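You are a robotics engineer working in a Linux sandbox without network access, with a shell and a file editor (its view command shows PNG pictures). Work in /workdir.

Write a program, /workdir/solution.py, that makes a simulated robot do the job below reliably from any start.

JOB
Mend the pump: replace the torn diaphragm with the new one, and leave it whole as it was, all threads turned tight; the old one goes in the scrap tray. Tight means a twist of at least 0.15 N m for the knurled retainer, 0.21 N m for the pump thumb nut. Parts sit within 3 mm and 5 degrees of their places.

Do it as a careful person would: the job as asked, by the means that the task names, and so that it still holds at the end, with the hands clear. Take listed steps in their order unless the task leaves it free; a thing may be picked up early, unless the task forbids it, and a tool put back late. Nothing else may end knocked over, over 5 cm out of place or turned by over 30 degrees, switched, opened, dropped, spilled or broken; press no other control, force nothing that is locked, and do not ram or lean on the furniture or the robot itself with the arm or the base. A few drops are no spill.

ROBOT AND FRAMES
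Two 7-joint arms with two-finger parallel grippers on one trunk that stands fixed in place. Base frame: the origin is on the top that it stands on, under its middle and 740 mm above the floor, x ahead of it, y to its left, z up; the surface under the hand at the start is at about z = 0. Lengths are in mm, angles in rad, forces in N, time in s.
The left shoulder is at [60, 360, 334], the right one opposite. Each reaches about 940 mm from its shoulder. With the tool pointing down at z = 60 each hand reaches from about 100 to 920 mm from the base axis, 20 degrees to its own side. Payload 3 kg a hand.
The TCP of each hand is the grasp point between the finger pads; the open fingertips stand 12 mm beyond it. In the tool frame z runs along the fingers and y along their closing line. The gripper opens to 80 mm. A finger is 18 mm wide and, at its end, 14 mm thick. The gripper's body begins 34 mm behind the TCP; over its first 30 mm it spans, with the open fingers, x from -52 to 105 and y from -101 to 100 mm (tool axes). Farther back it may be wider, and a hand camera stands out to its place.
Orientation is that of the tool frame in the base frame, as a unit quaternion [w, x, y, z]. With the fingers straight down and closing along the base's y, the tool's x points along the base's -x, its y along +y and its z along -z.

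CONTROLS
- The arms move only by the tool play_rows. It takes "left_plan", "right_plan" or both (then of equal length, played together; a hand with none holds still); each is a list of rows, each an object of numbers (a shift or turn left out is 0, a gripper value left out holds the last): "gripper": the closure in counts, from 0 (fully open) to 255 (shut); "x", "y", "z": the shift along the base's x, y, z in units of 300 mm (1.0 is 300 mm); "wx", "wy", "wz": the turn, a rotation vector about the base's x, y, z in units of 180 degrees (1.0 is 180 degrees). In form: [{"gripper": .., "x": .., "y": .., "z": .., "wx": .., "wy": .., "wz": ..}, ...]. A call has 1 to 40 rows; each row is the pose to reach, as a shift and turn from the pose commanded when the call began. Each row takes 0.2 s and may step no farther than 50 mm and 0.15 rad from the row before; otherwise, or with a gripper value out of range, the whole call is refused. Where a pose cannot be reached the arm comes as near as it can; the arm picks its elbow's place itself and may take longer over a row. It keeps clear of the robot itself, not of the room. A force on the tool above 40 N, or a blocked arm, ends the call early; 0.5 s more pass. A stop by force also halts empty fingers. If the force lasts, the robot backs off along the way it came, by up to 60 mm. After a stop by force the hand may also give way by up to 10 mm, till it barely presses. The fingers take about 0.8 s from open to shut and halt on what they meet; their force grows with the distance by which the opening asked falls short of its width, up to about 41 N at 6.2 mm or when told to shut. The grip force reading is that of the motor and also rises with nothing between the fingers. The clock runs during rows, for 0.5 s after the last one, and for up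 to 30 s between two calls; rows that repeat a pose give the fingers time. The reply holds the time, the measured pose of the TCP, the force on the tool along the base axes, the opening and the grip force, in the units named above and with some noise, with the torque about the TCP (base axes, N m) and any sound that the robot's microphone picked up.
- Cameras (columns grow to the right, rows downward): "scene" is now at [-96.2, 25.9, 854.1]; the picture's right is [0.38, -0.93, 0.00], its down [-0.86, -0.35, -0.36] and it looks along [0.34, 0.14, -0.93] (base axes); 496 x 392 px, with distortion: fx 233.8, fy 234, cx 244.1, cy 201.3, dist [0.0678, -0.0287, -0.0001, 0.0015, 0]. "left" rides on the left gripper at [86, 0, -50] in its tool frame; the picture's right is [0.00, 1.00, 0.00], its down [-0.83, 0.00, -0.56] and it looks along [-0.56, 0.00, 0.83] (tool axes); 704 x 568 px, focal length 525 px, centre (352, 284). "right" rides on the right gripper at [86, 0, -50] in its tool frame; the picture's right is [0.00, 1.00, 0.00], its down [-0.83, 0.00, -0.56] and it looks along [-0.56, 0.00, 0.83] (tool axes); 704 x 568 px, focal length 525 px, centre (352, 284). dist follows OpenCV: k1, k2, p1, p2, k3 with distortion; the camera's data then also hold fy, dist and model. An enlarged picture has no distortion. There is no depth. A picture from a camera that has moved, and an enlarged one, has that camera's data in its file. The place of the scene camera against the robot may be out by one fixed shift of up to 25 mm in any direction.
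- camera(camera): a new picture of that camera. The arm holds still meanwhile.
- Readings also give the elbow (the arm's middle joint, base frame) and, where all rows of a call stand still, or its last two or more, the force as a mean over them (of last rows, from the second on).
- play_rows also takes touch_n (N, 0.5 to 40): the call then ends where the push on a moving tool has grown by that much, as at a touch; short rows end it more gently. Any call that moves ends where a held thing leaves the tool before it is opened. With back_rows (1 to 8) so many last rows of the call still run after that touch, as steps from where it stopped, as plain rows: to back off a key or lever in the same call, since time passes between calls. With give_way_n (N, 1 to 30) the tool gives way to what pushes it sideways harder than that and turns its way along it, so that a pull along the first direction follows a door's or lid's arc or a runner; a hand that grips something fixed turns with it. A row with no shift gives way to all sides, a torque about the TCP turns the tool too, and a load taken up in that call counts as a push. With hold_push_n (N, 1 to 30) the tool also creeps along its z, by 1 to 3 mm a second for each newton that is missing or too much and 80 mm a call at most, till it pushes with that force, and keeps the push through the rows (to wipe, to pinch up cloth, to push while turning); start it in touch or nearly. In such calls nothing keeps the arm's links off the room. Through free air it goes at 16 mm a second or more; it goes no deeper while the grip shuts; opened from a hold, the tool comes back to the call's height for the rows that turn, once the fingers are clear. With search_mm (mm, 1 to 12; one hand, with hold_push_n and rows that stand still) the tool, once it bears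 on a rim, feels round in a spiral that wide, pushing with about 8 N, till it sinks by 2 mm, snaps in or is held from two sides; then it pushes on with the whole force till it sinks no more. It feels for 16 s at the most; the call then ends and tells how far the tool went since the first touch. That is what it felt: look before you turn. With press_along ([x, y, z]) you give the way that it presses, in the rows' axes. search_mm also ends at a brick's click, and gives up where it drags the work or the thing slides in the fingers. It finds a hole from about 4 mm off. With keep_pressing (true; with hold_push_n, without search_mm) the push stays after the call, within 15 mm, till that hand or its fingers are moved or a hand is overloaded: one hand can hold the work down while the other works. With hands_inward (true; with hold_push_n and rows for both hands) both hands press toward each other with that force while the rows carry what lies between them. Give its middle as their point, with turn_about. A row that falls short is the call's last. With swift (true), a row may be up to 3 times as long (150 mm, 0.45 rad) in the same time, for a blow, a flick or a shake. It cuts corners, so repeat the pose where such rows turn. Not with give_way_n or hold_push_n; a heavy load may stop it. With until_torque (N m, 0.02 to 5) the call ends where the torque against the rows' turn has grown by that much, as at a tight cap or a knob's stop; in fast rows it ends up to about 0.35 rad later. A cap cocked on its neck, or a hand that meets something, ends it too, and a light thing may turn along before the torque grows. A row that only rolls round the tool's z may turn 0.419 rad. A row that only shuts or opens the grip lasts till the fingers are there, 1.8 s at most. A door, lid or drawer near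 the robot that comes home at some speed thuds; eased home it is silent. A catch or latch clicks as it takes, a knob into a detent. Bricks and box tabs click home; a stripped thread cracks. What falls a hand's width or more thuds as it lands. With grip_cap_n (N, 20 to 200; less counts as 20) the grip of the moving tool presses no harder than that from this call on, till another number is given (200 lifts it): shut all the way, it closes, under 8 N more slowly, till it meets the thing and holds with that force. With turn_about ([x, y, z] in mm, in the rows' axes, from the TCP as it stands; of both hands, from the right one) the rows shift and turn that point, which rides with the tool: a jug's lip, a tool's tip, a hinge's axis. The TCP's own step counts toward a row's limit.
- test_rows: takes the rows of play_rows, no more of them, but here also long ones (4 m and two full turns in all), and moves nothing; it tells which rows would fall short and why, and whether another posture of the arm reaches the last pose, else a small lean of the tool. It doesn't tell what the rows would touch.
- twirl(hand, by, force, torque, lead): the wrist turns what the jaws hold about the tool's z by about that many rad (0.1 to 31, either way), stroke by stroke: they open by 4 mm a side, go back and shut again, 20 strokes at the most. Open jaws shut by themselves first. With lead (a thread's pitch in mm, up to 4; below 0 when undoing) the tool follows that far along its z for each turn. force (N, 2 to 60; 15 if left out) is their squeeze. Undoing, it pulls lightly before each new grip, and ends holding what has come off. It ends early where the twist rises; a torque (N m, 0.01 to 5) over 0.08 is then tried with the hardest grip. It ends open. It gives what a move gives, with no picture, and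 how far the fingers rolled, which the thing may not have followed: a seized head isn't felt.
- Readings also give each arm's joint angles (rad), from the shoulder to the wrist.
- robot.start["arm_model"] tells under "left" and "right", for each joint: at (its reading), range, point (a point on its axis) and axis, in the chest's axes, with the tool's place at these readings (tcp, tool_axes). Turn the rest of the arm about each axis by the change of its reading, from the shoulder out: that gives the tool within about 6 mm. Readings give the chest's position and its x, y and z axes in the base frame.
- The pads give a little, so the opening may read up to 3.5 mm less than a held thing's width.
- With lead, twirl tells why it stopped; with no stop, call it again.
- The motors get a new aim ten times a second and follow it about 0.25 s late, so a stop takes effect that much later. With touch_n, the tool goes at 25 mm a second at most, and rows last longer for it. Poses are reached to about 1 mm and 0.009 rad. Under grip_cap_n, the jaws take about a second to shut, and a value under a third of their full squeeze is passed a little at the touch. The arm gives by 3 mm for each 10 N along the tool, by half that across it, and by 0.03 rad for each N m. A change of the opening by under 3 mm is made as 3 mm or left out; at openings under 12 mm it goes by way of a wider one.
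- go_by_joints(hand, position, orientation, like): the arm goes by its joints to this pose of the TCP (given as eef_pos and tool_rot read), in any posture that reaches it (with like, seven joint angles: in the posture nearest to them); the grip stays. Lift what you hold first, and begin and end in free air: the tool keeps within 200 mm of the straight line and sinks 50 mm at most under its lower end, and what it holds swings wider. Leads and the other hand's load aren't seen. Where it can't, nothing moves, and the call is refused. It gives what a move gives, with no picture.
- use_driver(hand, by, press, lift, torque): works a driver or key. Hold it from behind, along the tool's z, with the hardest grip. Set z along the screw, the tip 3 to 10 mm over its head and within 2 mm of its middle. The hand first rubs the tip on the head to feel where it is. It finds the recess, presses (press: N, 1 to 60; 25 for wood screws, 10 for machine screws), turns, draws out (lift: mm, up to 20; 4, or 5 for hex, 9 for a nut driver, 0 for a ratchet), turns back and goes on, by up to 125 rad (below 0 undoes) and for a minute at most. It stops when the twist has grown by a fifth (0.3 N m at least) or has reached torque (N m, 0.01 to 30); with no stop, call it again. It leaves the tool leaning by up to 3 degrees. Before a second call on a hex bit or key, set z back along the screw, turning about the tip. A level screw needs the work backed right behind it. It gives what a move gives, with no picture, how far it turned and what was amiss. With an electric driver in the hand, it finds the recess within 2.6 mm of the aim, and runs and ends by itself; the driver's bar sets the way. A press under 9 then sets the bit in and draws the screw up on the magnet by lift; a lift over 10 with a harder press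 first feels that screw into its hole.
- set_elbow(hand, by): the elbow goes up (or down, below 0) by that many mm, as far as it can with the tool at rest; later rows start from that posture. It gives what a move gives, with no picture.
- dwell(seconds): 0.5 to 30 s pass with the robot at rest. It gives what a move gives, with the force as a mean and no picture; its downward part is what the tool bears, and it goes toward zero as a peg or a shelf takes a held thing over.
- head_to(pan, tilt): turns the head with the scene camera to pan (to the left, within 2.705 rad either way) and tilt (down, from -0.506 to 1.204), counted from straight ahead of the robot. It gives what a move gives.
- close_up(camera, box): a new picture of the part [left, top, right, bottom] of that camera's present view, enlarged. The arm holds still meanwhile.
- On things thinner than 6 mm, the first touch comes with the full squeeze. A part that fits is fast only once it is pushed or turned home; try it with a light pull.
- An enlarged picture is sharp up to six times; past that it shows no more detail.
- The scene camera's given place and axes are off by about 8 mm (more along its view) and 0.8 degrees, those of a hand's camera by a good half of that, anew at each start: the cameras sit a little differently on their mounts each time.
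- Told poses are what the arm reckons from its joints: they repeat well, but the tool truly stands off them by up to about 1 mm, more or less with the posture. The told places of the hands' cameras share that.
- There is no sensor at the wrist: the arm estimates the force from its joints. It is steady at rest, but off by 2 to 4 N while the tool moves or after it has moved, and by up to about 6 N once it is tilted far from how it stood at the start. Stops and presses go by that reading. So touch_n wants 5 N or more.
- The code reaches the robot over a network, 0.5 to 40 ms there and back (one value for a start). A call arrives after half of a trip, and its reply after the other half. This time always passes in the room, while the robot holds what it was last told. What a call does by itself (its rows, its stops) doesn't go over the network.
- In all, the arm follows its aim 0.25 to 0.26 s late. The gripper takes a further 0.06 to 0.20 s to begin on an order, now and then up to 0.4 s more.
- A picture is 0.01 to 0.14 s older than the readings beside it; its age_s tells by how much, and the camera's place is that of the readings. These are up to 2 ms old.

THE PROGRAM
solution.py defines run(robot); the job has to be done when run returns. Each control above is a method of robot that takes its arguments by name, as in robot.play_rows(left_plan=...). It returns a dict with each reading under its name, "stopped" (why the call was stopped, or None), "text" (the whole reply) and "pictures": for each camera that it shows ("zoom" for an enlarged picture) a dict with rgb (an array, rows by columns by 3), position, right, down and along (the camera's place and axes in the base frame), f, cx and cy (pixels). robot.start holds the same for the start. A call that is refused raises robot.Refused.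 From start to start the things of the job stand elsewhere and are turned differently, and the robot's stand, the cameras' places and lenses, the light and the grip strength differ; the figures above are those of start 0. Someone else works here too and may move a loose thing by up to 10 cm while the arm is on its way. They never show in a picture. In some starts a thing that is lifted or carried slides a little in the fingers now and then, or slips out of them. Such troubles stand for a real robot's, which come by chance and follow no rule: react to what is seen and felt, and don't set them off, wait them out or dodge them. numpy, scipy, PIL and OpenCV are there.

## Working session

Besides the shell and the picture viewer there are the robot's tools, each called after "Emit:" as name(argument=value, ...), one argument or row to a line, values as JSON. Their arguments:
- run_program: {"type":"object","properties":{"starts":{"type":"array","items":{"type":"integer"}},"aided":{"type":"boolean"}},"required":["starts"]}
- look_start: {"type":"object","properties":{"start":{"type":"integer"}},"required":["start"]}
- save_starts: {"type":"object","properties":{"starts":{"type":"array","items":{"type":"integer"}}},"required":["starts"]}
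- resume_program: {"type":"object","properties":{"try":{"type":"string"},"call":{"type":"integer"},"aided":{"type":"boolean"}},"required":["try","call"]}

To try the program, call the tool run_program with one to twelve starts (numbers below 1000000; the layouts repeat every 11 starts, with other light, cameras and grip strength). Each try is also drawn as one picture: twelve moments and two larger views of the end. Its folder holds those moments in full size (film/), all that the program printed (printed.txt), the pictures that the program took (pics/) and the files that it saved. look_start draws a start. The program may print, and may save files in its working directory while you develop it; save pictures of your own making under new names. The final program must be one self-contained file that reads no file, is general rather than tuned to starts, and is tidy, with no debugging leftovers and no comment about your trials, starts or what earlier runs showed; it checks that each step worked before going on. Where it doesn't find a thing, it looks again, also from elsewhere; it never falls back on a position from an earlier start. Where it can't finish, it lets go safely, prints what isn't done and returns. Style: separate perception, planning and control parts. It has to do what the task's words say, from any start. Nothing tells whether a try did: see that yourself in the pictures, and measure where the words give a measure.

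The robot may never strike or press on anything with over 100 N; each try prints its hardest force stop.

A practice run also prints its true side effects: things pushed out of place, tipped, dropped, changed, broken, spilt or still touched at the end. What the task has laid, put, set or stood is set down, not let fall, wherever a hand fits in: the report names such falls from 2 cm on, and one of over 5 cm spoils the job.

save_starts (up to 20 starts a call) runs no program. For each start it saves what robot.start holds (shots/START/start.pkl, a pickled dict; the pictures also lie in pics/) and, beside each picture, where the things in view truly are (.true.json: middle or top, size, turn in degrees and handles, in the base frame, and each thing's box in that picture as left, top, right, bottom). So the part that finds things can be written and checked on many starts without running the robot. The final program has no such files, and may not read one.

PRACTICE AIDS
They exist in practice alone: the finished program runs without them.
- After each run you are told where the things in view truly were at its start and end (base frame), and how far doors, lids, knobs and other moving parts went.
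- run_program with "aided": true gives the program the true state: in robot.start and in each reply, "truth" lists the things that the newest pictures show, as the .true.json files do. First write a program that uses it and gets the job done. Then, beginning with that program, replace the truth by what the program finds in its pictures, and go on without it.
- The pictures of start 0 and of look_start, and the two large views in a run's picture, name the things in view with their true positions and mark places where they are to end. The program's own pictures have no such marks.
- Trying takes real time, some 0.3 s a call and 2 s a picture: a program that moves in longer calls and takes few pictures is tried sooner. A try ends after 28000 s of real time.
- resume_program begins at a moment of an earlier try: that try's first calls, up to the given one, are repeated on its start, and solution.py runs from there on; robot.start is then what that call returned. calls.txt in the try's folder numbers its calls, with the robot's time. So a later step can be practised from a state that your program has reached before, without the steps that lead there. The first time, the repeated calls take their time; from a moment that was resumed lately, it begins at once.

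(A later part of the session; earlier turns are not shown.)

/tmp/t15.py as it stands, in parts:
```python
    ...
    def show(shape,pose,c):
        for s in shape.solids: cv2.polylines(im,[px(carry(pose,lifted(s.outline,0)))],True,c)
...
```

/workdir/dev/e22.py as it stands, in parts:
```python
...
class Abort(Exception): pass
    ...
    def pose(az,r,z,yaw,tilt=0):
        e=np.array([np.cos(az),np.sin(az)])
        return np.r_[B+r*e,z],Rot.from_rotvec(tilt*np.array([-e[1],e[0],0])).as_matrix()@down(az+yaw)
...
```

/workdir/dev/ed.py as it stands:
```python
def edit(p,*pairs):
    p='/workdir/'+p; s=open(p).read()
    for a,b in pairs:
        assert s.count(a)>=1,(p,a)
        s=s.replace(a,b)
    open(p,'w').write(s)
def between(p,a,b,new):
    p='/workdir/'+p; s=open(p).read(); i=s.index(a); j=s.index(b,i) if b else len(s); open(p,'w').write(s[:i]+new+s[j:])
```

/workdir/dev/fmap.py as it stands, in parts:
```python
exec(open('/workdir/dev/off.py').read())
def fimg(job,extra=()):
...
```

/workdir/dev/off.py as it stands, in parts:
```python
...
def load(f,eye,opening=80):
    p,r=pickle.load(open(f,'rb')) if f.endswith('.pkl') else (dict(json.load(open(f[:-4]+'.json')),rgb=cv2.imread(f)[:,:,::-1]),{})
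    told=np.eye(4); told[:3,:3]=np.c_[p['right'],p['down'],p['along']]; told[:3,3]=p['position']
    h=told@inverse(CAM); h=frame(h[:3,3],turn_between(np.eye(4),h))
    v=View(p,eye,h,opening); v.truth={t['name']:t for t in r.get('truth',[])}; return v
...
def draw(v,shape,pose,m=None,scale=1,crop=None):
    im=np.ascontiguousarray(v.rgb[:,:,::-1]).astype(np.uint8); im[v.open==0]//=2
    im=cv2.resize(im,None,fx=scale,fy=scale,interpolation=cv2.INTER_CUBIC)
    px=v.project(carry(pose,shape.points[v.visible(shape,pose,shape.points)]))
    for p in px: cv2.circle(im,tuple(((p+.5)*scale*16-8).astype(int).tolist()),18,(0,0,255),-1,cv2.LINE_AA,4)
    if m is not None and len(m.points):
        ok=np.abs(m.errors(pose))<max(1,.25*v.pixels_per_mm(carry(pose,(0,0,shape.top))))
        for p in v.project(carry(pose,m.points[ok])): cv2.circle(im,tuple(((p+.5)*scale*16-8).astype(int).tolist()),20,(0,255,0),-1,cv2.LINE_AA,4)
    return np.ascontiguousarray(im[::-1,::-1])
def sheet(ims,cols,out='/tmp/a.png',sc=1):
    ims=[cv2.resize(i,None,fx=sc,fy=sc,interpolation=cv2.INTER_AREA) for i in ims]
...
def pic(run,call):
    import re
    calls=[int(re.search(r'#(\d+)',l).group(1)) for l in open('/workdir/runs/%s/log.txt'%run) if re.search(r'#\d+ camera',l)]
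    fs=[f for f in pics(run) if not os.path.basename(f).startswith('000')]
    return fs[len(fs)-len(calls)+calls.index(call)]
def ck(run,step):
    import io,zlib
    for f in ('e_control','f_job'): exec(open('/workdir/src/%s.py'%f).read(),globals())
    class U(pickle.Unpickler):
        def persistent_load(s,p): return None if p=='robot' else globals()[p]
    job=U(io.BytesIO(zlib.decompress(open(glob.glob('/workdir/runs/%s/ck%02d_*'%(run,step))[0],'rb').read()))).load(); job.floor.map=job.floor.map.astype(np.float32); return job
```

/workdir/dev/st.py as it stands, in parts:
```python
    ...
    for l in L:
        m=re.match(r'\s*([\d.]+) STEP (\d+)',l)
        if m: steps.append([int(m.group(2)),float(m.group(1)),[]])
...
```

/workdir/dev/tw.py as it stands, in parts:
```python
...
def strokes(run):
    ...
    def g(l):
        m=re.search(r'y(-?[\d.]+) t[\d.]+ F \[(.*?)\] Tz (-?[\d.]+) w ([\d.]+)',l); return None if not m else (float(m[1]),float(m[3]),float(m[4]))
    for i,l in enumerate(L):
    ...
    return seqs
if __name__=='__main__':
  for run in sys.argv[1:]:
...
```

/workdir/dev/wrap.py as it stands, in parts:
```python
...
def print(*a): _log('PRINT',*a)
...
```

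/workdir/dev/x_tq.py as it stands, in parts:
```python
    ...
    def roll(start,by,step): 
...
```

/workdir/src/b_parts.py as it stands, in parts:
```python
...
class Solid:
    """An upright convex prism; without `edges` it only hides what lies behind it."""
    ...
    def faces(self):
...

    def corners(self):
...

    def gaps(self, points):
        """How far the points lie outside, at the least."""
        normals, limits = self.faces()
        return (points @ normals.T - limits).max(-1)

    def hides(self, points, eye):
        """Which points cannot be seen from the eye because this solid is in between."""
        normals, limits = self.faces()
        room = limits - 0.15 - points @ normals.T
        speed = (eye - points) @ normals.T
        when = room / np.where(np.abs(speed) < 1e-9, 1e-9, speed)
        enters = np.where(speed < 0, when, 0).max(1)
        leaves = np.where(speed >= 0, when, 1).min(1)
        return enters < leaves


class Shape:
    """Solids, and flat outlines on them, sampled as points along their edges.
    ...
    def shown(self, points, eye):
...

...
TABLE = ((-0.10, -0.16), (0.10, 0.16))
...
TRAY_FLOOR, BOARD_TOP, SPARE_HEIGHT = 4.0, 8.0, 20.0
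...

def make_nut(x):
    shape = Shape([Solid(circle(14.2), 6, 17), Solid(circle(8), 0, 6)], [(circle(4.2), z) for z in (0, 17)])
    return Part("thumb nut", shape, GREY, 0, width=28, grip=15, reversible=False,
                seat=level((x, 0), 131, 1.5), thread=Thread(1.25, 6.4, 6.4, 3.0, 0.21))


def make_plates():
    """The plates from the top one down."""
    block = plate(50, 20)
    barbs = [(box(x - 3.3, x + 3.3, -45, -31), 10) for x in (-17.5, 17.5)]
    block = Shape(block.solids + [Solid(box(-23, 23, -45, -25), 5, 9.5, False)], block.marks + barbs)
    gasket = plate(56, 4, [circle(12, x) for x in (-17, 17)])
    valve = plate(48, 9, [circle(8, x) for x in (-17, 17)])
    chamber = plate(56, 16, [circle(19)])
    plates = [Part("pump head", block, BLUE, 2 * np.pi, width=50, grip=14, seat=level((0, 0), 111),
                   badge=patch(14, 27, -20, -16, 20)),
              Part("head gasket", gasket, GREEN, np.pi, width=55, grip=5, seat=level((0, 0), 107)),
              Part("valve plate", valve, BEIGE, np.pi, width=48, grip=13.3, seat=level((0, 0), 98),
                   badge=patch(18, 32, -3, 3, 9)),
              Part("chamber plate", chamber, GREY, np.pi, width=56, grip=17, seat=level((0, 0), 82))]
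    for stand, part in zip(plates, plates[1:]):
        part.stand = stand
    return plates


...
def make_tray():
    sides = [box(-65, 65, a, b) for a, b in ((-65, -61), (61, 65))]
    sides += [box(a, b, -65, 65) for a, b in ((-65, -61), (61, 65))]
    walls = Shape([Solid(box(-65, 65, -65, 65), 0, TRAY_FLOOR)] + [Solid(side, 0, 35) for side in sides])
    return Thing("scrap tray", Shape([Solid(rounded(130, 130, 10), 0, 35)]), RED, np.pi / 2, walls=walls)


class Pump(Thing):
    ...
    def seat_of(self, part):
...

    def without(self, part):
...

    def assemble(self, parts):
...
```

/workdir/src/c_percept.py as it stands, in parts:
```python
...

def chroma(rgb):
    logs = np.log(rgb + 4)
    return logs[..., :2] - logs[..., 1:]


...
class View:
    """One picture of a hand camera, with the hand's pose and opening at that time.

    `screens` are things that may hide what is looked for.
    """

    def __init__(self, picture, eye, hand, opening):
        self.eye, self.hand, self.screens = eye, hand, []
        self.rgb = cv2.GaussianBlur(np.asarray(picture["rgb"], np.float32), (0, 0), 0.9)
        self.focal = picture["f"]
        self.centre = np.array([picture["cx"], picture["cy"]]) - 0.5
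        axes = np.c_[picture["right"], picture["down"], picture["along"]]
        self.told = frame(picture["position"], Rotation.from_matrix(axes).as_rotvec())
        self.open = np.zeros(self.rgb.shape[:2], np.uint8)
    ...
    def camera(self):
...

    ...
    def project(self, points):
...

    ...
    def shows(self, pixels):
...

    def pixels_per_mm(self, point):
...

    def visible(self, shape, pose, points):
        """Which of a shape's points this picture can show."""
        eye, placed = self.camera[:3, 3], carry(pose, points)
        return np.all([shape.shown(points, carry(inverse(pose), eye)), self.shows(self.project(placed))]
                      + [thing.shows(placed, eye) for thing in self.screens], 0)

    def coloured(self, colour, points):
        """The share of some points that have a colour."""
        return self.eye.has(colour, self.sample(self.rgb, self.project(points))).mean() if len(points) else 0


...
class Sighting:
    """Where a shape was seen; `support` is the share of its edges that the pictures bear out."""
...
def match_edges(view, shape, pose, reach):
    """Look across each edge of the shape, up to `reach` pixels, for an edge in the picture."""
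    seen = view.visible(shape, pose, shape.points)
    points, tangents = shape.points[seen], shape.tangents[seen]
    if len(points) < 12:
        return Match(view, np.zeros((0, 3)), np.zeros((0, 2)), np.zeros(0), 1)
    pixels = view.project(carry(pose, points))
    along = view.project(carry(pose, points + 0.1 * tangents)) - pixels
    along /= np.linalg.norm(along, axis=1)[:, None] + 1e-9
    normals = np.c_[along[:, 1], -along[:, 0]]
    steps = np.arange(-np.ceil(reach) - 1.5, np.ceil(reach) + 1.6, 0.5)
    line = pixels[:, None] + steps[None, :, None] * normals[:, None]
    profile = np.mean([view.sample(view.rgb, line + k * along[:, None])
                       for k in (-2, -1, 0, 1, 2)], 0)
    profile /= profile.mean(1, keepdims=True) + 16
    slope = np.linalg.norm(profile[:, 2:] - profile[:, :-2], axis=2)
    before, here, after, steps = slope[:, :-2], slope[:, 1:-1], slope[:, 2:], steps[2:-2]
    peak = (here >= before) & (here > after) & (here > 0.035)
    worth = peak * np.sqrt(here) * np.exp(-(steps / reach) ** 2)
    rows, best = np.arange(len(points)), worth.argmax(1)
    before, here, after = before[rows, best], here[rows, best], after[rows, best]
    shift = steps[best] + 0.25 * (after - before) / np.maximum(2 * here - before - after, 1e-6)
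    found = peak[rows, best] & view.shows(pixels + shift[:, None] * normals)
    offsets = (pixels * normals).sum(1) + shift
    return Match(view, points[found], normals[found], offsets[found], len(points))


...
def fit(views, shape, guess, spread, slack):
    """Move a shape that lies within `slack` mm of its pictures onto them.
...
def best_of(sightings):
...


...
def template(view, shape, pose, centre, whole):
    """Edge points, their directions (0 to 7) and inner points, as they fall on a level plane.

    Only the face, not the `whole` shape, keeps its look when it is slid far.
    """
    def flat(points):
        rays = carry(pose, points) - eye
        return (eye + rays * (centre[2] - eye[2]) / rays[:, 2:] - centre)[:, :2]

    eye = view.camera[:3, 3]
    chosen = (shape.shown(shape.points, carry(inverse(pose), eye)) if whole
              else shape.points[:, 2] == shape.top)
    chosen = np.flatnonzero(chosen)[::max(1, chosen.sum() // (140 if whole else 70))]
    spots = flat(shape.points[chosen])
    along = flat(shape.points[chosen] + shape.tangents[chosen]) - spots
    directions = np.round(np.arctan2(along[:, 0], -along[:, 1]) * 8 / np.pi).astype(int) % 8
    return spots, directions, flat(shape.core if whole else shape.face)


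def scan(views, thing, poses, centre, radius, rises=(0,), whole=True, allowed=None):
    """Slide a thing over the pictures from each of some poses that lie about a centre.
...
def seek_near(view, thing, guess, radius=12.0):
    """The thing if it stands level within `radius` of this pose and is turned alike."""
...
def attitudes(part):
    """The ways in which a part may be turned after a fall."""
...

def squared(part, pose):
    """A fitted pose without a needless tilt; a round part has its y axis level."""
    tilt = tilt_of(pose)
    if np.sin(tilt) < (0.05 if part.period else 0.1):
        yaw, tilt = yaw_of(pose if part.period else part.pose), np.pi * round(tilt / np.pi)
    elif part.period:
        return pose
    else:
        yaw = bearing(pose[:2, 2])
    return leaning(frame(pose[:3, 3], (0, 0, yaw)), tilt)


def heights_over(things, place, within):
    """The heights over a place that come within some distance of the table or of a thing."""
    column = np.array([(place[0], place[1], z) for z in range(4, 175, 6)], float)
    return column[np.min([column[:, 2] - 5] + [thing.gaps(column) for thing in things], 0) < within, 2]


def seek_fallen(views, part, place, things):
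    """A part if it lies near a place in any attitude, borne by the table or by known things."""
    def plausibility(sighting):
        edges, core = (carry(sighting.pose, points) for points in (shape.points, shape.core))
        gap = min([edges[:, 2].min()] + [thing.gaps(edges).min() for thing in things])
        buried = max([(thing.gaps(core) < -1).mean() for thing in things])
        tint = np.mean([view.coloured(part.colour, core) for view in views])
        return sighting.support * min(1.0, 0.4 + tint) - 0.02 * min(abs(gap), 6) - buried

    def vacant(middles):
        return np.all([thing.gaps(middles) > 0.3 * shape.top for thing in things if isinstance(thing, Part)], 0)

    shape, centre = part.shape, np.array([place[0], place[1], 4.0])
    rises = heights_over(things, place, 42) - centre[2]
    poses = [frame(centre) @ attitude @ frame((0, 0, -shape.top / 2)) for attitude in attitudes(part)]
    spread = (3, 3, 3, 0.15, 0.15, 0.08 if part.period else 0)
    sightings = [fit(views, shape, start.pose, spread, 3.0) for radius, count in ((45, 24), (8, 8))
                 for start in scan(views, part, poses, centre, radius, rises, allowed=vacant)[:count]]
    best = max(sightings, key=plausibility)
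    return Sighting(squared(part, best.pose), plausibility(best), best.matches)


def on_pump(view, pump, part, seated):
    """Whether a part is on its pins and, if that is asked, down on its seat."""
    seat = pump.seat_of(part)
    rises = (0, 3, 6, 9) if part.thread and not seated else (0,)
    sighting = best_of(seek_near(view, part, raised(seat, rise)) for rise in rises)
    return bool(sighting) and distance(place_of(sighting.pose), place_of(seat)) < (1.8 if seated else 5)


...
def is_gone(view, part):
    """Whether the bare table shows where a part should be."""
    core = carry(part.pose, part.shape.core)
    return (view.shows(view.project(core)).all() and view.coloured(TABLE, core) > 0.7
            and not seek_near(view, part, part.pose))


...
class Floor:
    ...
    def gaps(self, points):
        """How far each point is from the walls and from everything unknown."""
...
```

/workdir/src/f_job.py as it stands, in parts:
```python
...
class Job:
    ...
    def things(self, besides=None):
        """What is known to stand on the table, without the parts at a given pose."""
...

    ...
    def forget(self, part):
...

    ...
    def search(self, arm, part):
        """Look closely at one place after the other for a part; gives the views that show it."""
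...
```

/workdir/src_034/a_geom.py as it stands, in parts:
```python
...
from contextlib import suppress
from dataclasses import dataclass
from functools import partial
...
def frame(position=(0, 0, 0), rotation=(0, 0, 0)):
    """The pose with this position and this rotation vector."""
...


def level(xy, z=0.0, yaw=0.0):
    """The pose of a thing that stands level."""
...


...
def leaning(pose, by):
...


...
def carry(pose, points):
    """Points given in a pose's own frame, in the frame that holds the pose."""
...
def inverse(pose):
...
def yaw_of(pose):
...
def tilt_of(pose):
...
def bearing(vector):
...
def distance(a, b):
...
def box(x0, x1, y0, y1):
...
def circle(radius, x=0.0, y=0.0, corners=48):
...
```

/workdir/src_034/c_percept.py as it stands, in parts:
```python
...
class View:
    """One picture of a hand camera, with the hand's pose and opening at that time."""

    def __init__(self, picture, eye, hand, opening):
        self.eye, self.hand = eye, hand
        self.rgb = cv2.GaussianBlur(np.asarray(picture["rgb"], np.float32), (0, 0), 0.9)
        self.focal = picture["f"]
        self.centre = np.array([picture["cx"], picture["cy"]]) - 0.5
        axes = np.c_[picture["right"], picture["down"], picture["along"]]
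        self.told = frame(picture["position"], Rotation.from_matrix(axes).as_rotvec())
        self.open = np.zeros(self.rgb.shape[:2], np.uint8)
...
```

```bash
cd /workdir; cat > /tmp/e2.py <<'EOF'
exec(open('dev/ed.py').read())
edit('src/a_geom.py',('from dataclasses','from copy import copy\nfrom dataclasses'))
between('src/c_percept.py','    def visible(','    def coloured(','''    def behind(self, things):
        """The same view, knowing that some things may hide what is looked for."""
        view = copy(self)
        view.screens = things
        return view

    def clear(self, points):
        """Which points are in the picture, with nothing known in front of them."""
        return np.all([self.shows(self.project(points))]
                      + [thing.shows(points, self.camera[:3, 3]) for thing in self.screens], 0)

    def visible(self, shape, pose, points):
        """Which of a shape's points this picture can show."""
        return shape.shown(points, carry(inverse(pose), self.camera[:3, 3])) & self.clear(carry(pose, points))

''')
edit('src/c_percept.py',
('''    """One picture of a hand camera, with the hand's pose and opening at that time.

    `screens` are things that may hide what is looked for.
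    """
''','''    """One picture of a hand camera, with the hand's pose and opening at that time."""
'''),
('''    return (view.shows(view.project(core)).all() and view.coloured(TABLE, core) > 0.7
            and not seek_near(view, part, part.pose))
''','''    return view.clear(core).all() and view.coloured(TABLE, core) > 0.7 and not seek_near(view, part, part.pose)
'''))
between('src/c_percept.py','def squared(','def heights_over(','''def squared(part, pose):
    """A fitted pose without a needless tilt or gap to the table; a round part has its y axis level."""
    tilt, middle = tilt_of(pose), carry(pose, (0, 0, part.shape.top / 2))
    if np.sin(tilt) < (0.05 if part.period else 0.1):
        yaw, tilt = yaw_of(pose if part.period else part.pose), np.pi * round(tilt / np.pi)
        middle[2] = part.shape.top / 2 if middle[2] < part.shape.top / 2 + 3 else middle[2]
    elif part.period:
        return pose
    else:
        yaw = bearing(pose[:2, 2])
    return leaning(frame(middle, (0, 0, yaw)), tilt) @ frame((0, 0, -part.shape.top / 2))


''')
between('src/c_percept.py','def seek_fallen(','def on_pump(','''def plausibility(sighting, part, things):
    """How well a sighting is borne out by its edges and colour, and by what it rests on."""
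    views = [match.view for match in sighting.matches]
    edges, core = (carry(sighting.pose, points) for points in (part.shape.points, part.shape.core))
    gap = min([edges[:, 2].min()] + [thing.gaps(edges).min() for thing in things])
    buried = max([(thing.gaps(core) < -1).mean() for thing in things], default=0.0)
    clear = [view.clear(core) for view in views]
    tint = np.average([view.coloured(part.colour, core[seen]) for view, seen in zip(views, clear)],
                      weights=np.sum(clear, 1) + 1e-9)
    return (sighting.support * min(1.0, 0.4 + tint) * min(1.0, 0.4 + np.mean(clear))
            - 0.02 * min(abs(gap), 6) - buried)


def seek_fallen(views, part, place, things):
    """A part if it lies near a place in any attitude, borne by the table or by known things."""
    def vacant(middles):
        return np.all([thing.gaps(middles) > 0.3 * shape.top for thing in things if isinstance(thing, Part)], 0)

    shape, centre = part.shape, np.array([place[0], place[1], 4.0])
    views = [view.behind([thing for thing in things if thing.gaps(centre) < 160]) for view in views]
    rises = heights_over(things, place, 42) - centre[2]
    poses = [frame(centre) @ attitude @ frame((0, 0, -shape.top / 2)) for attitude in attitudes(part)]
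    spread = (3, 3, 3, 0.15, 0.15, 0.08 if part.period else 0)
    sightings = [fit(views, shape, start.pose, spread, 3.0) for radius, count in ((45, 24), (8, 8))
                 for start in scan(views, part, poses, centre, radius, rises, allowed=vacant)[:count]]
    return best_of(Sighting(squared(part, each.pose), plausibility(each, part, things), each.matches)
                   for each in sightings)


''')
EOF
python3 /tmp/e2.py
cat > dev/tf.py <<'EOF'
# re-run seek_fallen on every FALLEN of some runs: tf.py RUN_startN ...
exec(open('/workdir/dev/off.py').read())
import re
from multiprocessing import Pool
def cases(R):
    step=0; cams=[]; out=[]; w=80
    for l in open('/workdir/runs/%s/log.txt'%R):
        m=re.search(r'STEP (\d+)',l)
        if m: step=int(m[1])
        m=re.search(r' w ([\d.]+)',l)
        if m: w=float(m[1])
        m=re.search(r'#(\d+) camera (\w+)',l)
        if m: cams.append((int(m[1]),m[2],w))
        m=re.search(r'FALLEN ([a-z ]+) (\d) \[ *([-\d.]+) +([-\d.]+) *\] (.*)',l)
        if m: out.append((R,step,float(l.split()[0]),m[1],cams[-int(m[2]):],np.array([float(m[3]),float(m[4])]),m[5]))
    return out
def one(c):
    R,step,t,name,cams,place,rest=c
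    job=ck(R,step); arm=getattr(job,cams[0][1]); eye=arm.eye
    if cams[0][1]=='left' and eye.table is None:
        try: eye=ck(R,step+1).left.eye
        except Exception: return '%s %.0f skip'%(R,t)
    moving=([None]+job.covers+[job.torn,job.spare,job.spare]+job.covers[::-1])[step]
    part=moving if moving.name==name else next(p for p in job.covers+[job.torn,job.spare] if p.name==name)
    job.forget(moving); job.forget(part); job.pump.assemble(job.pump.without(moving))
    if part.pose is None: part.pose=job.pump.seat_of(part)
    views=[load(pic(R,k),eye,w) for k,_,w in cams]
    t0=time.time(); s=seek_fallen(views,part,place,job.things()); mid=carry(s.pose,(0,0,part.shape.top/2))
    tr=eval(rest[rest.rindex('tint')+9:]) if rest.strip().endswith(']') else []
    old=re.search(r'mid \[([^]]*)\] sup ([-\d.]+)',rest); om=np.array(old[1].split(),float)
    err=lambda m:min([distance(m,x[0])-(10 if name=='pump head' else 0) for x in tr if x[0] and len(x[0])==3],default=-1)
    return '%s %4.0f %-8s n%d d%3.0f| old %.2f e%4.0f | new %.2f e%4.0f t%3.0f gap %4.0f same %d (%.0fs)'%(R[2:].replace('start',''),t,name[:8],len(views),err(np.r_[place,10]),float(old[2]),err(om),s.support,err(mid),np.degrees(tilt_of(s.pose)),job.floor.gaps(mid[None])[0],distance(om,mid)<4,time.time()-t0)
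if __name__=='__main__':
    cs=[c for R in sys.argv[1:] for c in cases(R)]
    cs=[c for c in cs if float(re.search(r'sup ([-\d.]+)',c[6])[1])>0.42 or min([distance(c[5],x[0][:2]) for x in eval(c[6][c[6].rindex('tint')+9:]) if x[0]],default=99)<50]
    print(len(cs))
    with Pool(os.cpu_count()) as p:
        for l in p.imap(one,cs): print(l,flush=True)
EOF
nproc; OMP_NUM_THREADS=1 timeout 560 python3 dev/tf.py $(cd runs; ls -d 034_*) 2>&1 | tail -100
```

```text
2
4_79 1075 valve pl n3 d 29| old 0.74 e   1 | new 0.74 e   1 t  0 gap  120 same 1 (5s)
4_79 1180 valve pl n3 d 19| old 0.78 e   1 | new 0.75 e   1 t  0 gap  120 same 1 (7s)
4_79 1261 valve pl n3 d  5| old 0.75 e   1 | new 0.75 e   1 t  0 gap  120 same 1 (5s)
4_79 1322 valve pl n3 d  5| old 0.74 e   2 | new 0.74 e   2 t 23 gap  113 same 1 (7s)
4_79 1379 valve pl n3 d  3| old 0.74 e   0 | new 0.76 e   0 t 22 gap  120 same 1 (7s)
4_79 1428 valve pl n3 d  5| old 0.71 e   1 | new 0.78 e   1 t  0 gap  116 same 1 (7s)
4_79 1515 valve pl n3 d  5| old 0.75 e   1 | new 0.74 e   1 t  0 gap  120 same 1 (5s)
4_79 1604 valve pl n3 d  5| old 0.74 e   1 | new 0.75 e   1 t  0 gap  120 same 1 (5s)
4_79 1664 valve pl n3 d  2| old 0.61 e   1 | new 0.63 e   1 t 13 gap  120 same 1 (10s)
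4_79 1688 thumb nu n3 d  1| old 0.87 e   1 | new 0.88 e   1 t  0 gap  120 same 1 (5s)
4_80  609 torn dia n3 d 41| old 0.82 e   1 | new 0.82 e   1 t 18 gap  120 same 1 (4s)
4_80 1076 valve pl n3 d  5| old 0.69 e   1 | new 0.69 e   1 t  0 gap  120 same 1 (5s)
4_80 1177 valve pl n3 d  5| old 0.89 e   2 | new 0.89 e   1 t  0 gap  104 same 1 (5s)
4_80 1230 valve pl n3 d  5| old 0.90 e   1 | new 0.91 e   1 t  0 gap  103 same 1 (5s)
4_80 1350 valve pl n3 d  5| old 0.90 e   1 | new 0.89 e   1 t  0 gap  120 same 1 (5s)
4_80 1446 valve pl n3 d  5| old 0.90 e   1 | new 0.91 e   1 t  0 gap  120 same 1 (5s)
4_80 1546 valve pl n3 d  5| old 0.90 e   1 | new 0.89 e   1 t  0 gap  120 same 1 (5s)
4_80 1644 valve pl n3 d  5| old 0.92 e   1 | new 0.91 e   1 t  0 gap  120 same 1 (5s)
4_80 1741 valve pl n3 d  5| old 0.89 e   2 | new 0.89 e   2 t  0 gap  120 same 1 (5s)
4_80 1838 valve pl n3 d  5| old 0.89 e   1 | new 0.89 e   1 t  0 gap  120 same 1 (5s)
4_80 1938 valve pl n3 d  5| old 0.92 e   1 | new 0.91 e   1 t  0 gap  120 same 1 (5s)
4_81  442 chamber  n3 d 32| old 0.69 e   2 | new 0.71 e   2 t  0 gap   87 same 1 (8s)
4_81  640 retainer n3 d  4| old 0.77 e   3 | new 0.77 e   2 t  0 gap  118 same 1 (2s)
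4_81  690 retainer n3 d  4| old 0.79 e   2 | new 0.77 e   1 t  0 gap  120 same 1 (2s)
034_start81 838 skip
034_start81 851 skip
034_start81 964 skip
034_start81 1025 skip
034_start81 1039 skip
034_start81 1070 skip
034_start81 1103 skip
034_start81 1147 skip
034_start81 1186 skip
034_start81 1199 skip
034_start81 1238 skip
034_start81 1314 skip
034_start81 1347 skip
034_start81 1361 skip
034_start81 1391 skip
034_start81 1426 skip
034_start81 1507 skip
034_start81 1521 skip
034_start81 1561 skip
034_start81 1674 skip
034_start81 1690 skip
034_start81 1793 skip
034_start81 1829 skip
034_start81 1842 skip
034_start81 1882 skip
034_start81 1948 skip
4_82  327 pump hea n3 d  0| old 0.85 e   1 | new 0.86 e   1 t  0 gap  120 same 1 (9s)
4_82  415 head gas n3 d 12| old 0.86 e   1 | new 0.85 e   1 t  0 gap  120 same 1 (7s)
4_82  822 retainer n3 d  3| old 0.86 e   1 | new 0.86 e   1 t  0 gap   78 same 1 (3s)
4_82 1050 chamber  n3 d 31| old 0.81 e   1 | new 0.81 e   1 t  0 gap  120 same 1 (7s)
4_82 1165 valve pl n3 d  5| old 0.94 e   1 | new 0.94 e   1 t  0 gap  120 same 1 (4s)
4_83  375 head gas n3 d 12| old 0.85 e   2 | new 0.85 e   2 t  0 gap  103 same 1 (6s)
4_83  431 head gas n3 d 18| old 0.88 e   2 | new 0.88 e   2 t  0 gap   97 same 1 (6s)
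4_83  486 head gas n3 d 13| old 0.91 e   2 | new 0.92 e   2 t  0 gap   96 same 1 (6s)
4_83  551 head gas n3 d 13| old 0.74 e   2 | new 0.74 e   2 t  0 gap  120 same 1 (4s)
4_83  652 pump hea n3 d -7| old 0.17 e   3 | new 0.18 e   6 t 27 gap  120 same 1 (7s)
4_83 1318 retainer n3 d 10| old 0.52 e  17 | new 0.61 e  16 t 89 gap   52 same 0 (2s)
4_83 1469 retainer n3 d348| old 0.47 e 363 | new 0.44 e 384 t 90 gap   -3 same 0 (2s)
4_83 1518 retainer n3 d231| old 0.44 e 242 | new 0.50 e 242 t 88 gap  120 same 1 (3s)
4_83 1553 retainer n3 d317| old 0.60 e 342 | new 0.64 e 329 t 90 gap  120 same 0 (3s)
4_83 1633 retainer n3 d317| old 0.58 e 339 | new 0.59 e 320 t 90 gap  120 same 0 (3s)
4_83 1651 retainer n3 d278| old 0.46 e 272 | new 0.53 e 332 t 89 gap  120 same 0 (4s)
4_83 1692 retainer n3 d325| old 0.59 e 303 | new 0.77 e 303 t 89 gap  120 same 1 (4s)
4_83 1750 retainer n3 d425| old 0.54 e 425 | new 0.52 e 422 t 71 gap  -10 same 1 (2s)
4_83 1782 retainer n3 d196| old 0.45 e 234 | new 0.44 e 234 t 85 gap  120 same 1 (3s)
4_83 1815 retainer n3 d137| old 0.43 e 142 | new 0.46 e 141 t 71 gap  -25 same 1 (2s)
4_83 1850 retainer n3 d200| old 0.46 e 207 | new 0.42 e 205 t 91 gap   -5 same 0 (2s)
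4_83 1888 retainer n3 d510| old 0.50 e 523 | new 0.52 e 521 t 71 gap  -20 same 1 (2s)
4_83 1921 retainer n3 d391| old 0.45 e 390 | new 0.46 e 395 t 58 gap  -15 same 0 (2s)
4_83 1937 retainer n3 d484| old 0.45 e 520 | new 0.47 e 520 t 89 gap   -8 same 1 (2s)
4_84  744 retainer n3 d290| old 0.59 e 285 | new 0.60 e 281 t 68 gap  -10 same 0 (2s)
4_84  814 retainer n3 d181| old 0.53 e 216 | new 0.52 e 200 t 69 gap  -13 same 0 (2s)
4_84  832 retainer n3 d 67| old 0.60 e   2 | new 0.41 e   3 t 17 gap  117 same 1 (3s)
4_84 1131 valve pl n3 d  5| old 0.65 e   1 | new 0.65 e   1 t  0 gap  109 same 1 (4s)
4_84 1183 valve pl n3 d  5| old 0.71 e   1 | new 0.71 e   1 t  0 gap  108 same 1 (5s)
4_84 1294 valve pl n3 d  5| old 0.68 e   2 | new 0.68 e   2 t  0 gap  120 same 1 (5s)
4_84 1360 valve pl n3 d  5| old 0.54 e   2 | new 0.55 e   2 t  5 gap  120 same 1 (5s)
4_84 1414 valve pl n3 d 30| old 0.70 e   1 | new 0.70 e   1 t  0 gap  120 same 1 (5s)
4_84 1521 valve pl n3 d  5| old 0.87 e   2 | new 0.87 e   1 t  0 gap   70 same 1 (5s)
4_84 1667 pump hea n3 d  1| old 0.83 e   1 | new 0.82 e   1 t  0 gap  103 same 1 (9s)
4_85  858 chamber  n3 d 31| old 0.93 e   2 | new 0.94 e   2 t  0 gap   78 same 1 (8s)
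4_85  962 valve pl n3 d 19| old 0.96 e   2 | new 0.96 e   2 t  0 gap   81 same 1 (7s)
4_85 1120 pump hea n3 d  0| old 0.80 e  -1 | new 0.80 e  -1 t  0 gap  120 same 1 (8s)
4_85 1174 pump hea n3 d -1| old 0.80 e  -1 | new 0.80 e  -1 t  0 gap  120 same 1 (8s)
4_85 1304 pump hea n3 d -2| old 0.85 e  -1 | new 0.84 e  -1 t  0 gap   98 same 1 (9s)
4_86  379 valve pl n3 d 21| old 0.67 e   1 | new 0.72 e   2 t  0 gap  120 same 1 (8s)
4_86  588 retainer n3 d  3| old 0.77 e   1 | new 0.77 e   1 t  0 gap  120 same 1 (3s)
4_86 1409 chamber  n3 d 31| old 0.70 e   1 | new 0.71 e   1 t  0 gap  120 same 1 (7s)
4_86 1506 chamber  n3 d 76| old 0.80 e   1 | new 0.83 e   1 t  0 gap  120 same 1 (11s)
4_86 1611 chamber  n3 d 31| old 0.70 e   2 | new 0.70 e   1 t  0 gap  120 same 1 (7s)
4_86 1687 chamber  n3 d 76| old 0.88 e   1 | new 0.89 e   1 t  0 gap  120 same 1 (12s)
4_86 1916 pump hea n3 d -2| old 0.71 e  -0 | new 0.71 e  -1 t  0 gap  120 same 1 (9s)
4_87  597 torn dia n3 d  8| old 0.85 e   1 | new 0.85 e   1 t  0 gap   86 same 1 (3s)
4_87 1083 valve pl n3 d  5| old 0.70 e   1 | new 0.70 e   1 t  0 gap  120 same 1 (4s)
4_87 1167 valve pl n3 d  5| old 0.73 e   1 | new 0.74 e   1 t  0 gap  120 same 1 (4s)
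4_87 1269 valve pl n3 d  5| old 0.89 e   2 | new 0.89 e   2 t  0 gap  111 same 1 (4s)
```

```bash
cd /workdir; cat > /tmp/v1.py <<'EOF'
exec(open('/workdir/dev/tf.py').read().split("if __name__")[0])
def show(c):
    R,step,t,name,cams,place,rest=c
    job=ck(R,step); eye=getattr(job,cams[0][1]).eye
    if eye.table is None: eye=job.right.eye
    moving=([None]+job.covers+[job.torn,job.spare,job.spare]+job.covers[::-1])[step]
    part=moving if moving.name==name else next(p for p in job.covers+[job.torn,job.spare] if p.name==name)
    job.forget(moving); job.forget(part); job.pump.assemble(job.pump.without(moving))
    views=[load(pic(R,k),eye,w) for k,_,w in cams]
    s=seek_fallen(views,part,place,job.things()); mid=carry(s.pose,(0,0,part.shape.top/2)); print(R,t,mid,round(s.support,2),np.degrees(tilt_of(s.pose)),[(round(v.pixels_per_mm(mid),1),m.expected) for v,m in zip(views,s.matches)])
    ims=[]
    for v,m in zip(views,s.matches):
        im=draw(m.view,part.shape,s.pose,m,scale=2); p=(np.array([703,567])-v.project(mid))*2; x,y=np.clip(p.astype(int),110,[1298,1026]); ims.append(im[y-110:y+110,x-110:x+110])
    return ims
ims=[]
for a in sys.argv[1:]:
    R,t=a.split(':'); c=min(cases('034_start'+R),key=lambda c:abs(c[2]-float(t))); i=show(c); ims+=i+[i[0]*0]*(3-len(i))
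sheet(ims,6)
EOF
python3 /tmp/v1.py 83:1318 83:1518 83:1553 83:1633 83:1692 83:1888 84:832 77:951 77:718 82:822
```

```text
034_start83 1318.0 [  83.78 -144.26   33.61] 0.61 89.22209495554388 [(1.8, 83), (1.2, 84), (1.2, 83)]
034_start83 1518.5 [183.    73.08  47.36] 0.5 87.66213272737767 [(1.9, 74), (1.9, 33), (1.9, 83)]
034_start83 1553.0 [258.06 121.35  99.81] 0.64 90.11613549995842 [(2.3, 83), (2.4, 46), (1.4, 76)]
034_start83 1633.1 [262.88 113.76  75.65] 0.59 90.24645520850461 [(2.1, 82), (2.2, 48), (1.3, 62)]
034_start83 1691.9 [170.85 143.85  39.91] 0.77 89.07655975164029 [(1.9, 61), (1.2, 61), (1.2, 61)]
034_start83 1888.5 [399.5  269.28  10.52] 0.52 71.14690557823229 [(1.1, 84), (1.1, 83), (1.1, 83)]
034_start84 832.5 [ 406.44 -175.7    56.51] 0.41 16.76805062614805 [(1.9, 82), (1.9, 73), (1.7, 82)]
034_start77 951.0 [244.63 227.63  51.97] 0.7 91.53131437927408 [(1.3, 83), (1.3, 66)]
034_start77 718.1 [ 409.26 -108.9    57.31] 0.41 18.091068987623764 [(1.8, 75), (1.8, 70), (1.8, 81)]
034_start82 821.5 [425.23 -20.38   6.5 ] 0.86 0.0 [(1.7, 83), (1.7, 82), (1.7, 61)]
```

View /tmp/a.png

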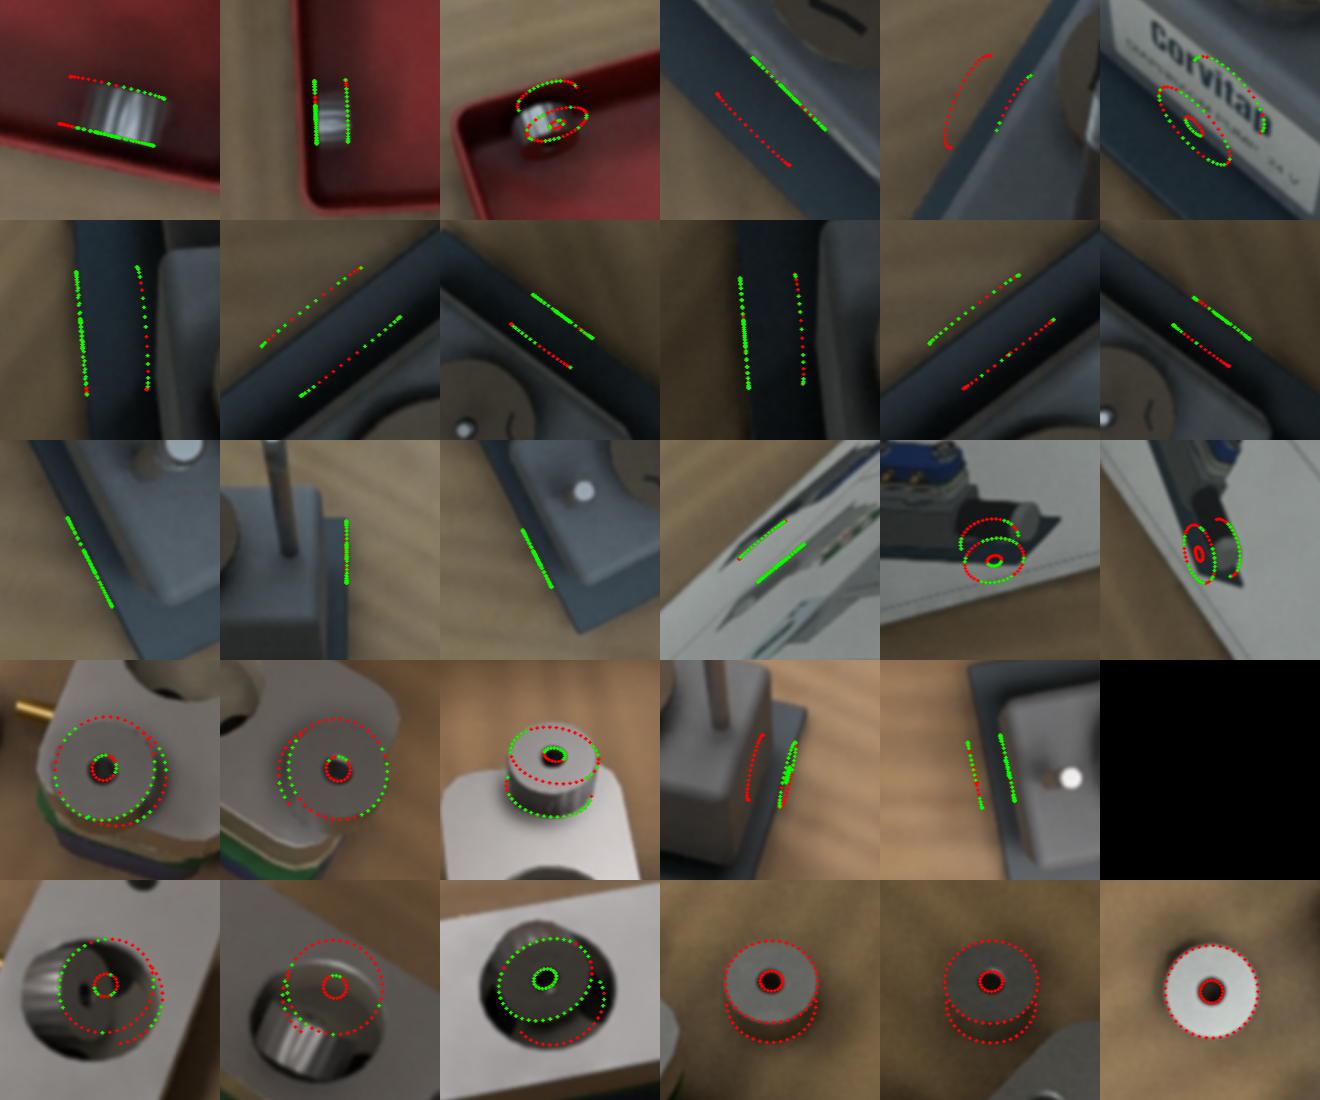

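```bash
cd /workdir; cat > /tmp/e3.py <<'EOF'
exec(open('dev/ed.py').read())
edit('src/b_parts.py',
('''    def hides(self, points, eye):''','''    def flanks(self, eye):
        """Points on the two upright lines at which the sides turn away from the eye."""
        normals, limits = self.faces()
        facing = (normals @ eye > limits)[:-2]
        sight = eye - self.corners().mean(0)
        count = int((self.top - self.foot) * np.hypot(*sight[:2]) / np.linalg.norm(sight) / 1.2)
        heights = np.linspace(self.foot, self.top, 2 * count + 1)[1::2]
        return np.reshape([(x, y, z) for x, y in self.outline[facing != np.roll(facing, 1)] for z in heights], (-1, 3))

    def hides(self, points, eye):'''),
('''    def gaps(self, points):
        return np.min([solid.gaps''','''    def edges(self, eye, flanks):
        """The points and tangents of the edges that the eye sees, with or without the flanks."""
        more = np.vstack([np.zeros((0, 3))] + [solid.flanks(eye) for solid in self.solids if flanks and solid.edges])
        points, tangents = np.vstack([self.points, more]), np.vstack([self.tangents, 0 * more + (0, 0, 1)])
        seen = self.shown(points, eye)
        return points[seen], tangents[seen]

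    def gaps(self, points):
        return np.min([solid.gaps'''),
('''def make_nut(x):''','''def walls_round(gap, length, width, height):
    """The solids of a block with a square gap through its middle."""
    x, y, inner = length / 2, width / 2, gap / 2
    sides = [box(-x, x, -y, -inner), box(-x, x, inner, y), box(-x, -inner, -y, y), box(inner, x, -y, y)]
    return [Solid(side, 0, height) for side in sides]


def make_nut(x):'''),
('''width=56, grip=17, seat=level((0, 0), 82))]''','''width=56, grip=17, seat=level((0, 0), 82),
                   walls=Shape(walls_round(36, 110, 56, 16)))]'''),
('''    sides = [box(-65, 65, a, b) for a, b in ((-65, -61), (61, 65))]
    sides += [box(a, b, -65, 65) for a, b in ((-65, -61), (61, 65))]
    walls = Shape([Solid(box(-65, 65, -65, 65), 0, TRAY_FLOOR)] + [Solid(side, 0, 35) for side in sides])
''','''    walls = Shape([Solid(box(-65, 65, -65, 65), 0, TRAY_FLOOR)] + walls_round(122, 130, 130, 35))
'''))
edit('src/c_percept.py',
('''    seen = view.visible(shape, pose, shape.points)
    points, tangents = shape.points[seen], shape.tangents[seen]
''','''    points, tangents = shape.edges(carry(inverse(pose), view.camera[:3, 3]), FLANKS)
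    clear = view.clear(carry(pose, points))
    points, tangents = points[clear], tangents[clear]
'''),
('''    chosen = (shape.shown(shape.points, carry(inverse(pose), eye)) if whole
              else shape.points[:, 2] == shape.top)
    chosen = np.flatnonzero(chosen)[::max(1, chosen.sum() // (140 if whole else 70))]
    spots = flat(shape.points[chosen])
    along = flat(shape.points[chosen] + shape.tangents[chosen]) - spots
''','''    on_face = shape.points[:, 2] == shape.top
    points, tangents = (shape.edges(carry(inverse(pose), eye), FLANKS) if whole
                        else (shape.points[on_face], shape.tangents[on_face]))
    step = max(1, len(points) // (140 if whole else 70))
    spots = flat(points[::step])
    along = flat(points[::step] + tangents[::step]) - spots
'''),
('''def chroma(rgb):''','''FLANKS = True


def chroma(rgb):'''))
edit('dev/off.py',("if m is not None and len(m.points):","""for p in v.project(carry(pose,shape.edges(carry(inverse(pose),v.camera[:3,3]),True)[0])): cv2.circle(im,tuple(((p+.5)*scale*16-8).astype(int).tolist()),18,(0,0,255),-1,cv2.LINE_AA,4)
    if m is not None and len(m.points):"""))
edit('dev/off.py',("    if m is not None and len(m.points):","    if m is not None and len(m.points):"),("; return job\n","""
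    job.covers[5].walls=make_plates()[3].walls; job.sighted=[]; return job
"""))
edit('dev/tf.py',("    if cams[0][1]=='left' and eye.table is None:\n        try: eye=ck(R,step+1).left.eye\n        except Exception: return '%s %.0f skip'%(R,t)\n","    if eye.table is None: eye.table=job.right.eye.table; eye.error=1.5\n"))
EOF
python3 /tmp/e3.py; tail -5 dev/off.py; python3 /tmp/v1.py 83:1318 83:1518 83:1553 83:1633 83:1692 83:1888 84:832 77:951 77:718 82:822
```

```text
    for f in ('e_control','f_job'): exec(open('/workdir/src/%s.py'%f).read(),globals())
    class U(pickle.Unpickler):
        def persistent_load(s,p): return None if p=='robot' else globals()[p]
    job=U(io.BytesIO(zlib.decompress(open(glob.glob('/workdir/runs/%s/ck%02d_*'%(run,step))[0],'rb').read()))).load(); job.floor.map=job.floor.map.astype(np.float32)
    job.covers[5].walls=make_plates()[3].walls; job.sighted=[]; return job
034_start83 1318.0 [  84.45 -147.19   18.76] 0.64 91.33285034093092 [(1.8, 104), (1.2, 104), (1.2, 101)]
034_start83 1518.5 [183.03  73.03  47.32] 0.42 87.6496135671421 [(1.9, 100), (1.9, 50), (1.9, 103)]
034_start83 1553.0 [258.09 121.31  99.87] 0.48 90.10648918869254 [(2.3, 103), (2.4, 66), (1.4, 96)]
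034_start83 1633.1 [262.99 113.55  75.81] 0.47 90.08223846715174 [(2.1, 102), (2.2, 68), (1.3, 86)]
034_start83 1691.9 [173.01 145.21  46.21] 0.62 90.94075649980692 [(1.9, 73), (1.2, 73), (1.2, 73)]
034_start83 1888.5 [399.39 268.69  10.18] 0.45 71.24579634171322 [(1.1, 104), (1.1, 97), (1.1, 101)]
034_start84 832.5 [ 406.42 -175.33   56.85] 0.45 17.919504212911605 [(1.9, 88), (1.9, 81), (1.7, 99)]Traceback (most recent call last):
  File "/tmp/v1.py", line 17, in <module>
    R,t=a.split(':'); c=min(cases('034_start'+R),key=lambda c:abs(c[2]-float(t))); i=show(c); ims+=i+[i[0]*0]*(3-len(i))
                                                                                     ~~~~^^^
  File "/tmp/v1.py", line 10, in show
    s=seek_fallen(views,part,place,job.things()); mid=carry(s.pose,(0,0,part.shape.top/2)); print(R,t,mid,round(s.support,2),np.degrees(tilt_of(s.pose)),[(round(v.pixels_per_mm(mid),1),m.expected) for v,m in zip(views,s.matches)])
  File "<string>", line 356, in seek_fallen
  File "<string>", line 191, in best_of
  File "<string>", line 356, in <genexpr>
  File "<string>", line 316, in squared
  File "<string>", line 88, in yaw_of
TypeError: 'NoneType' object is not subscriptable
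```

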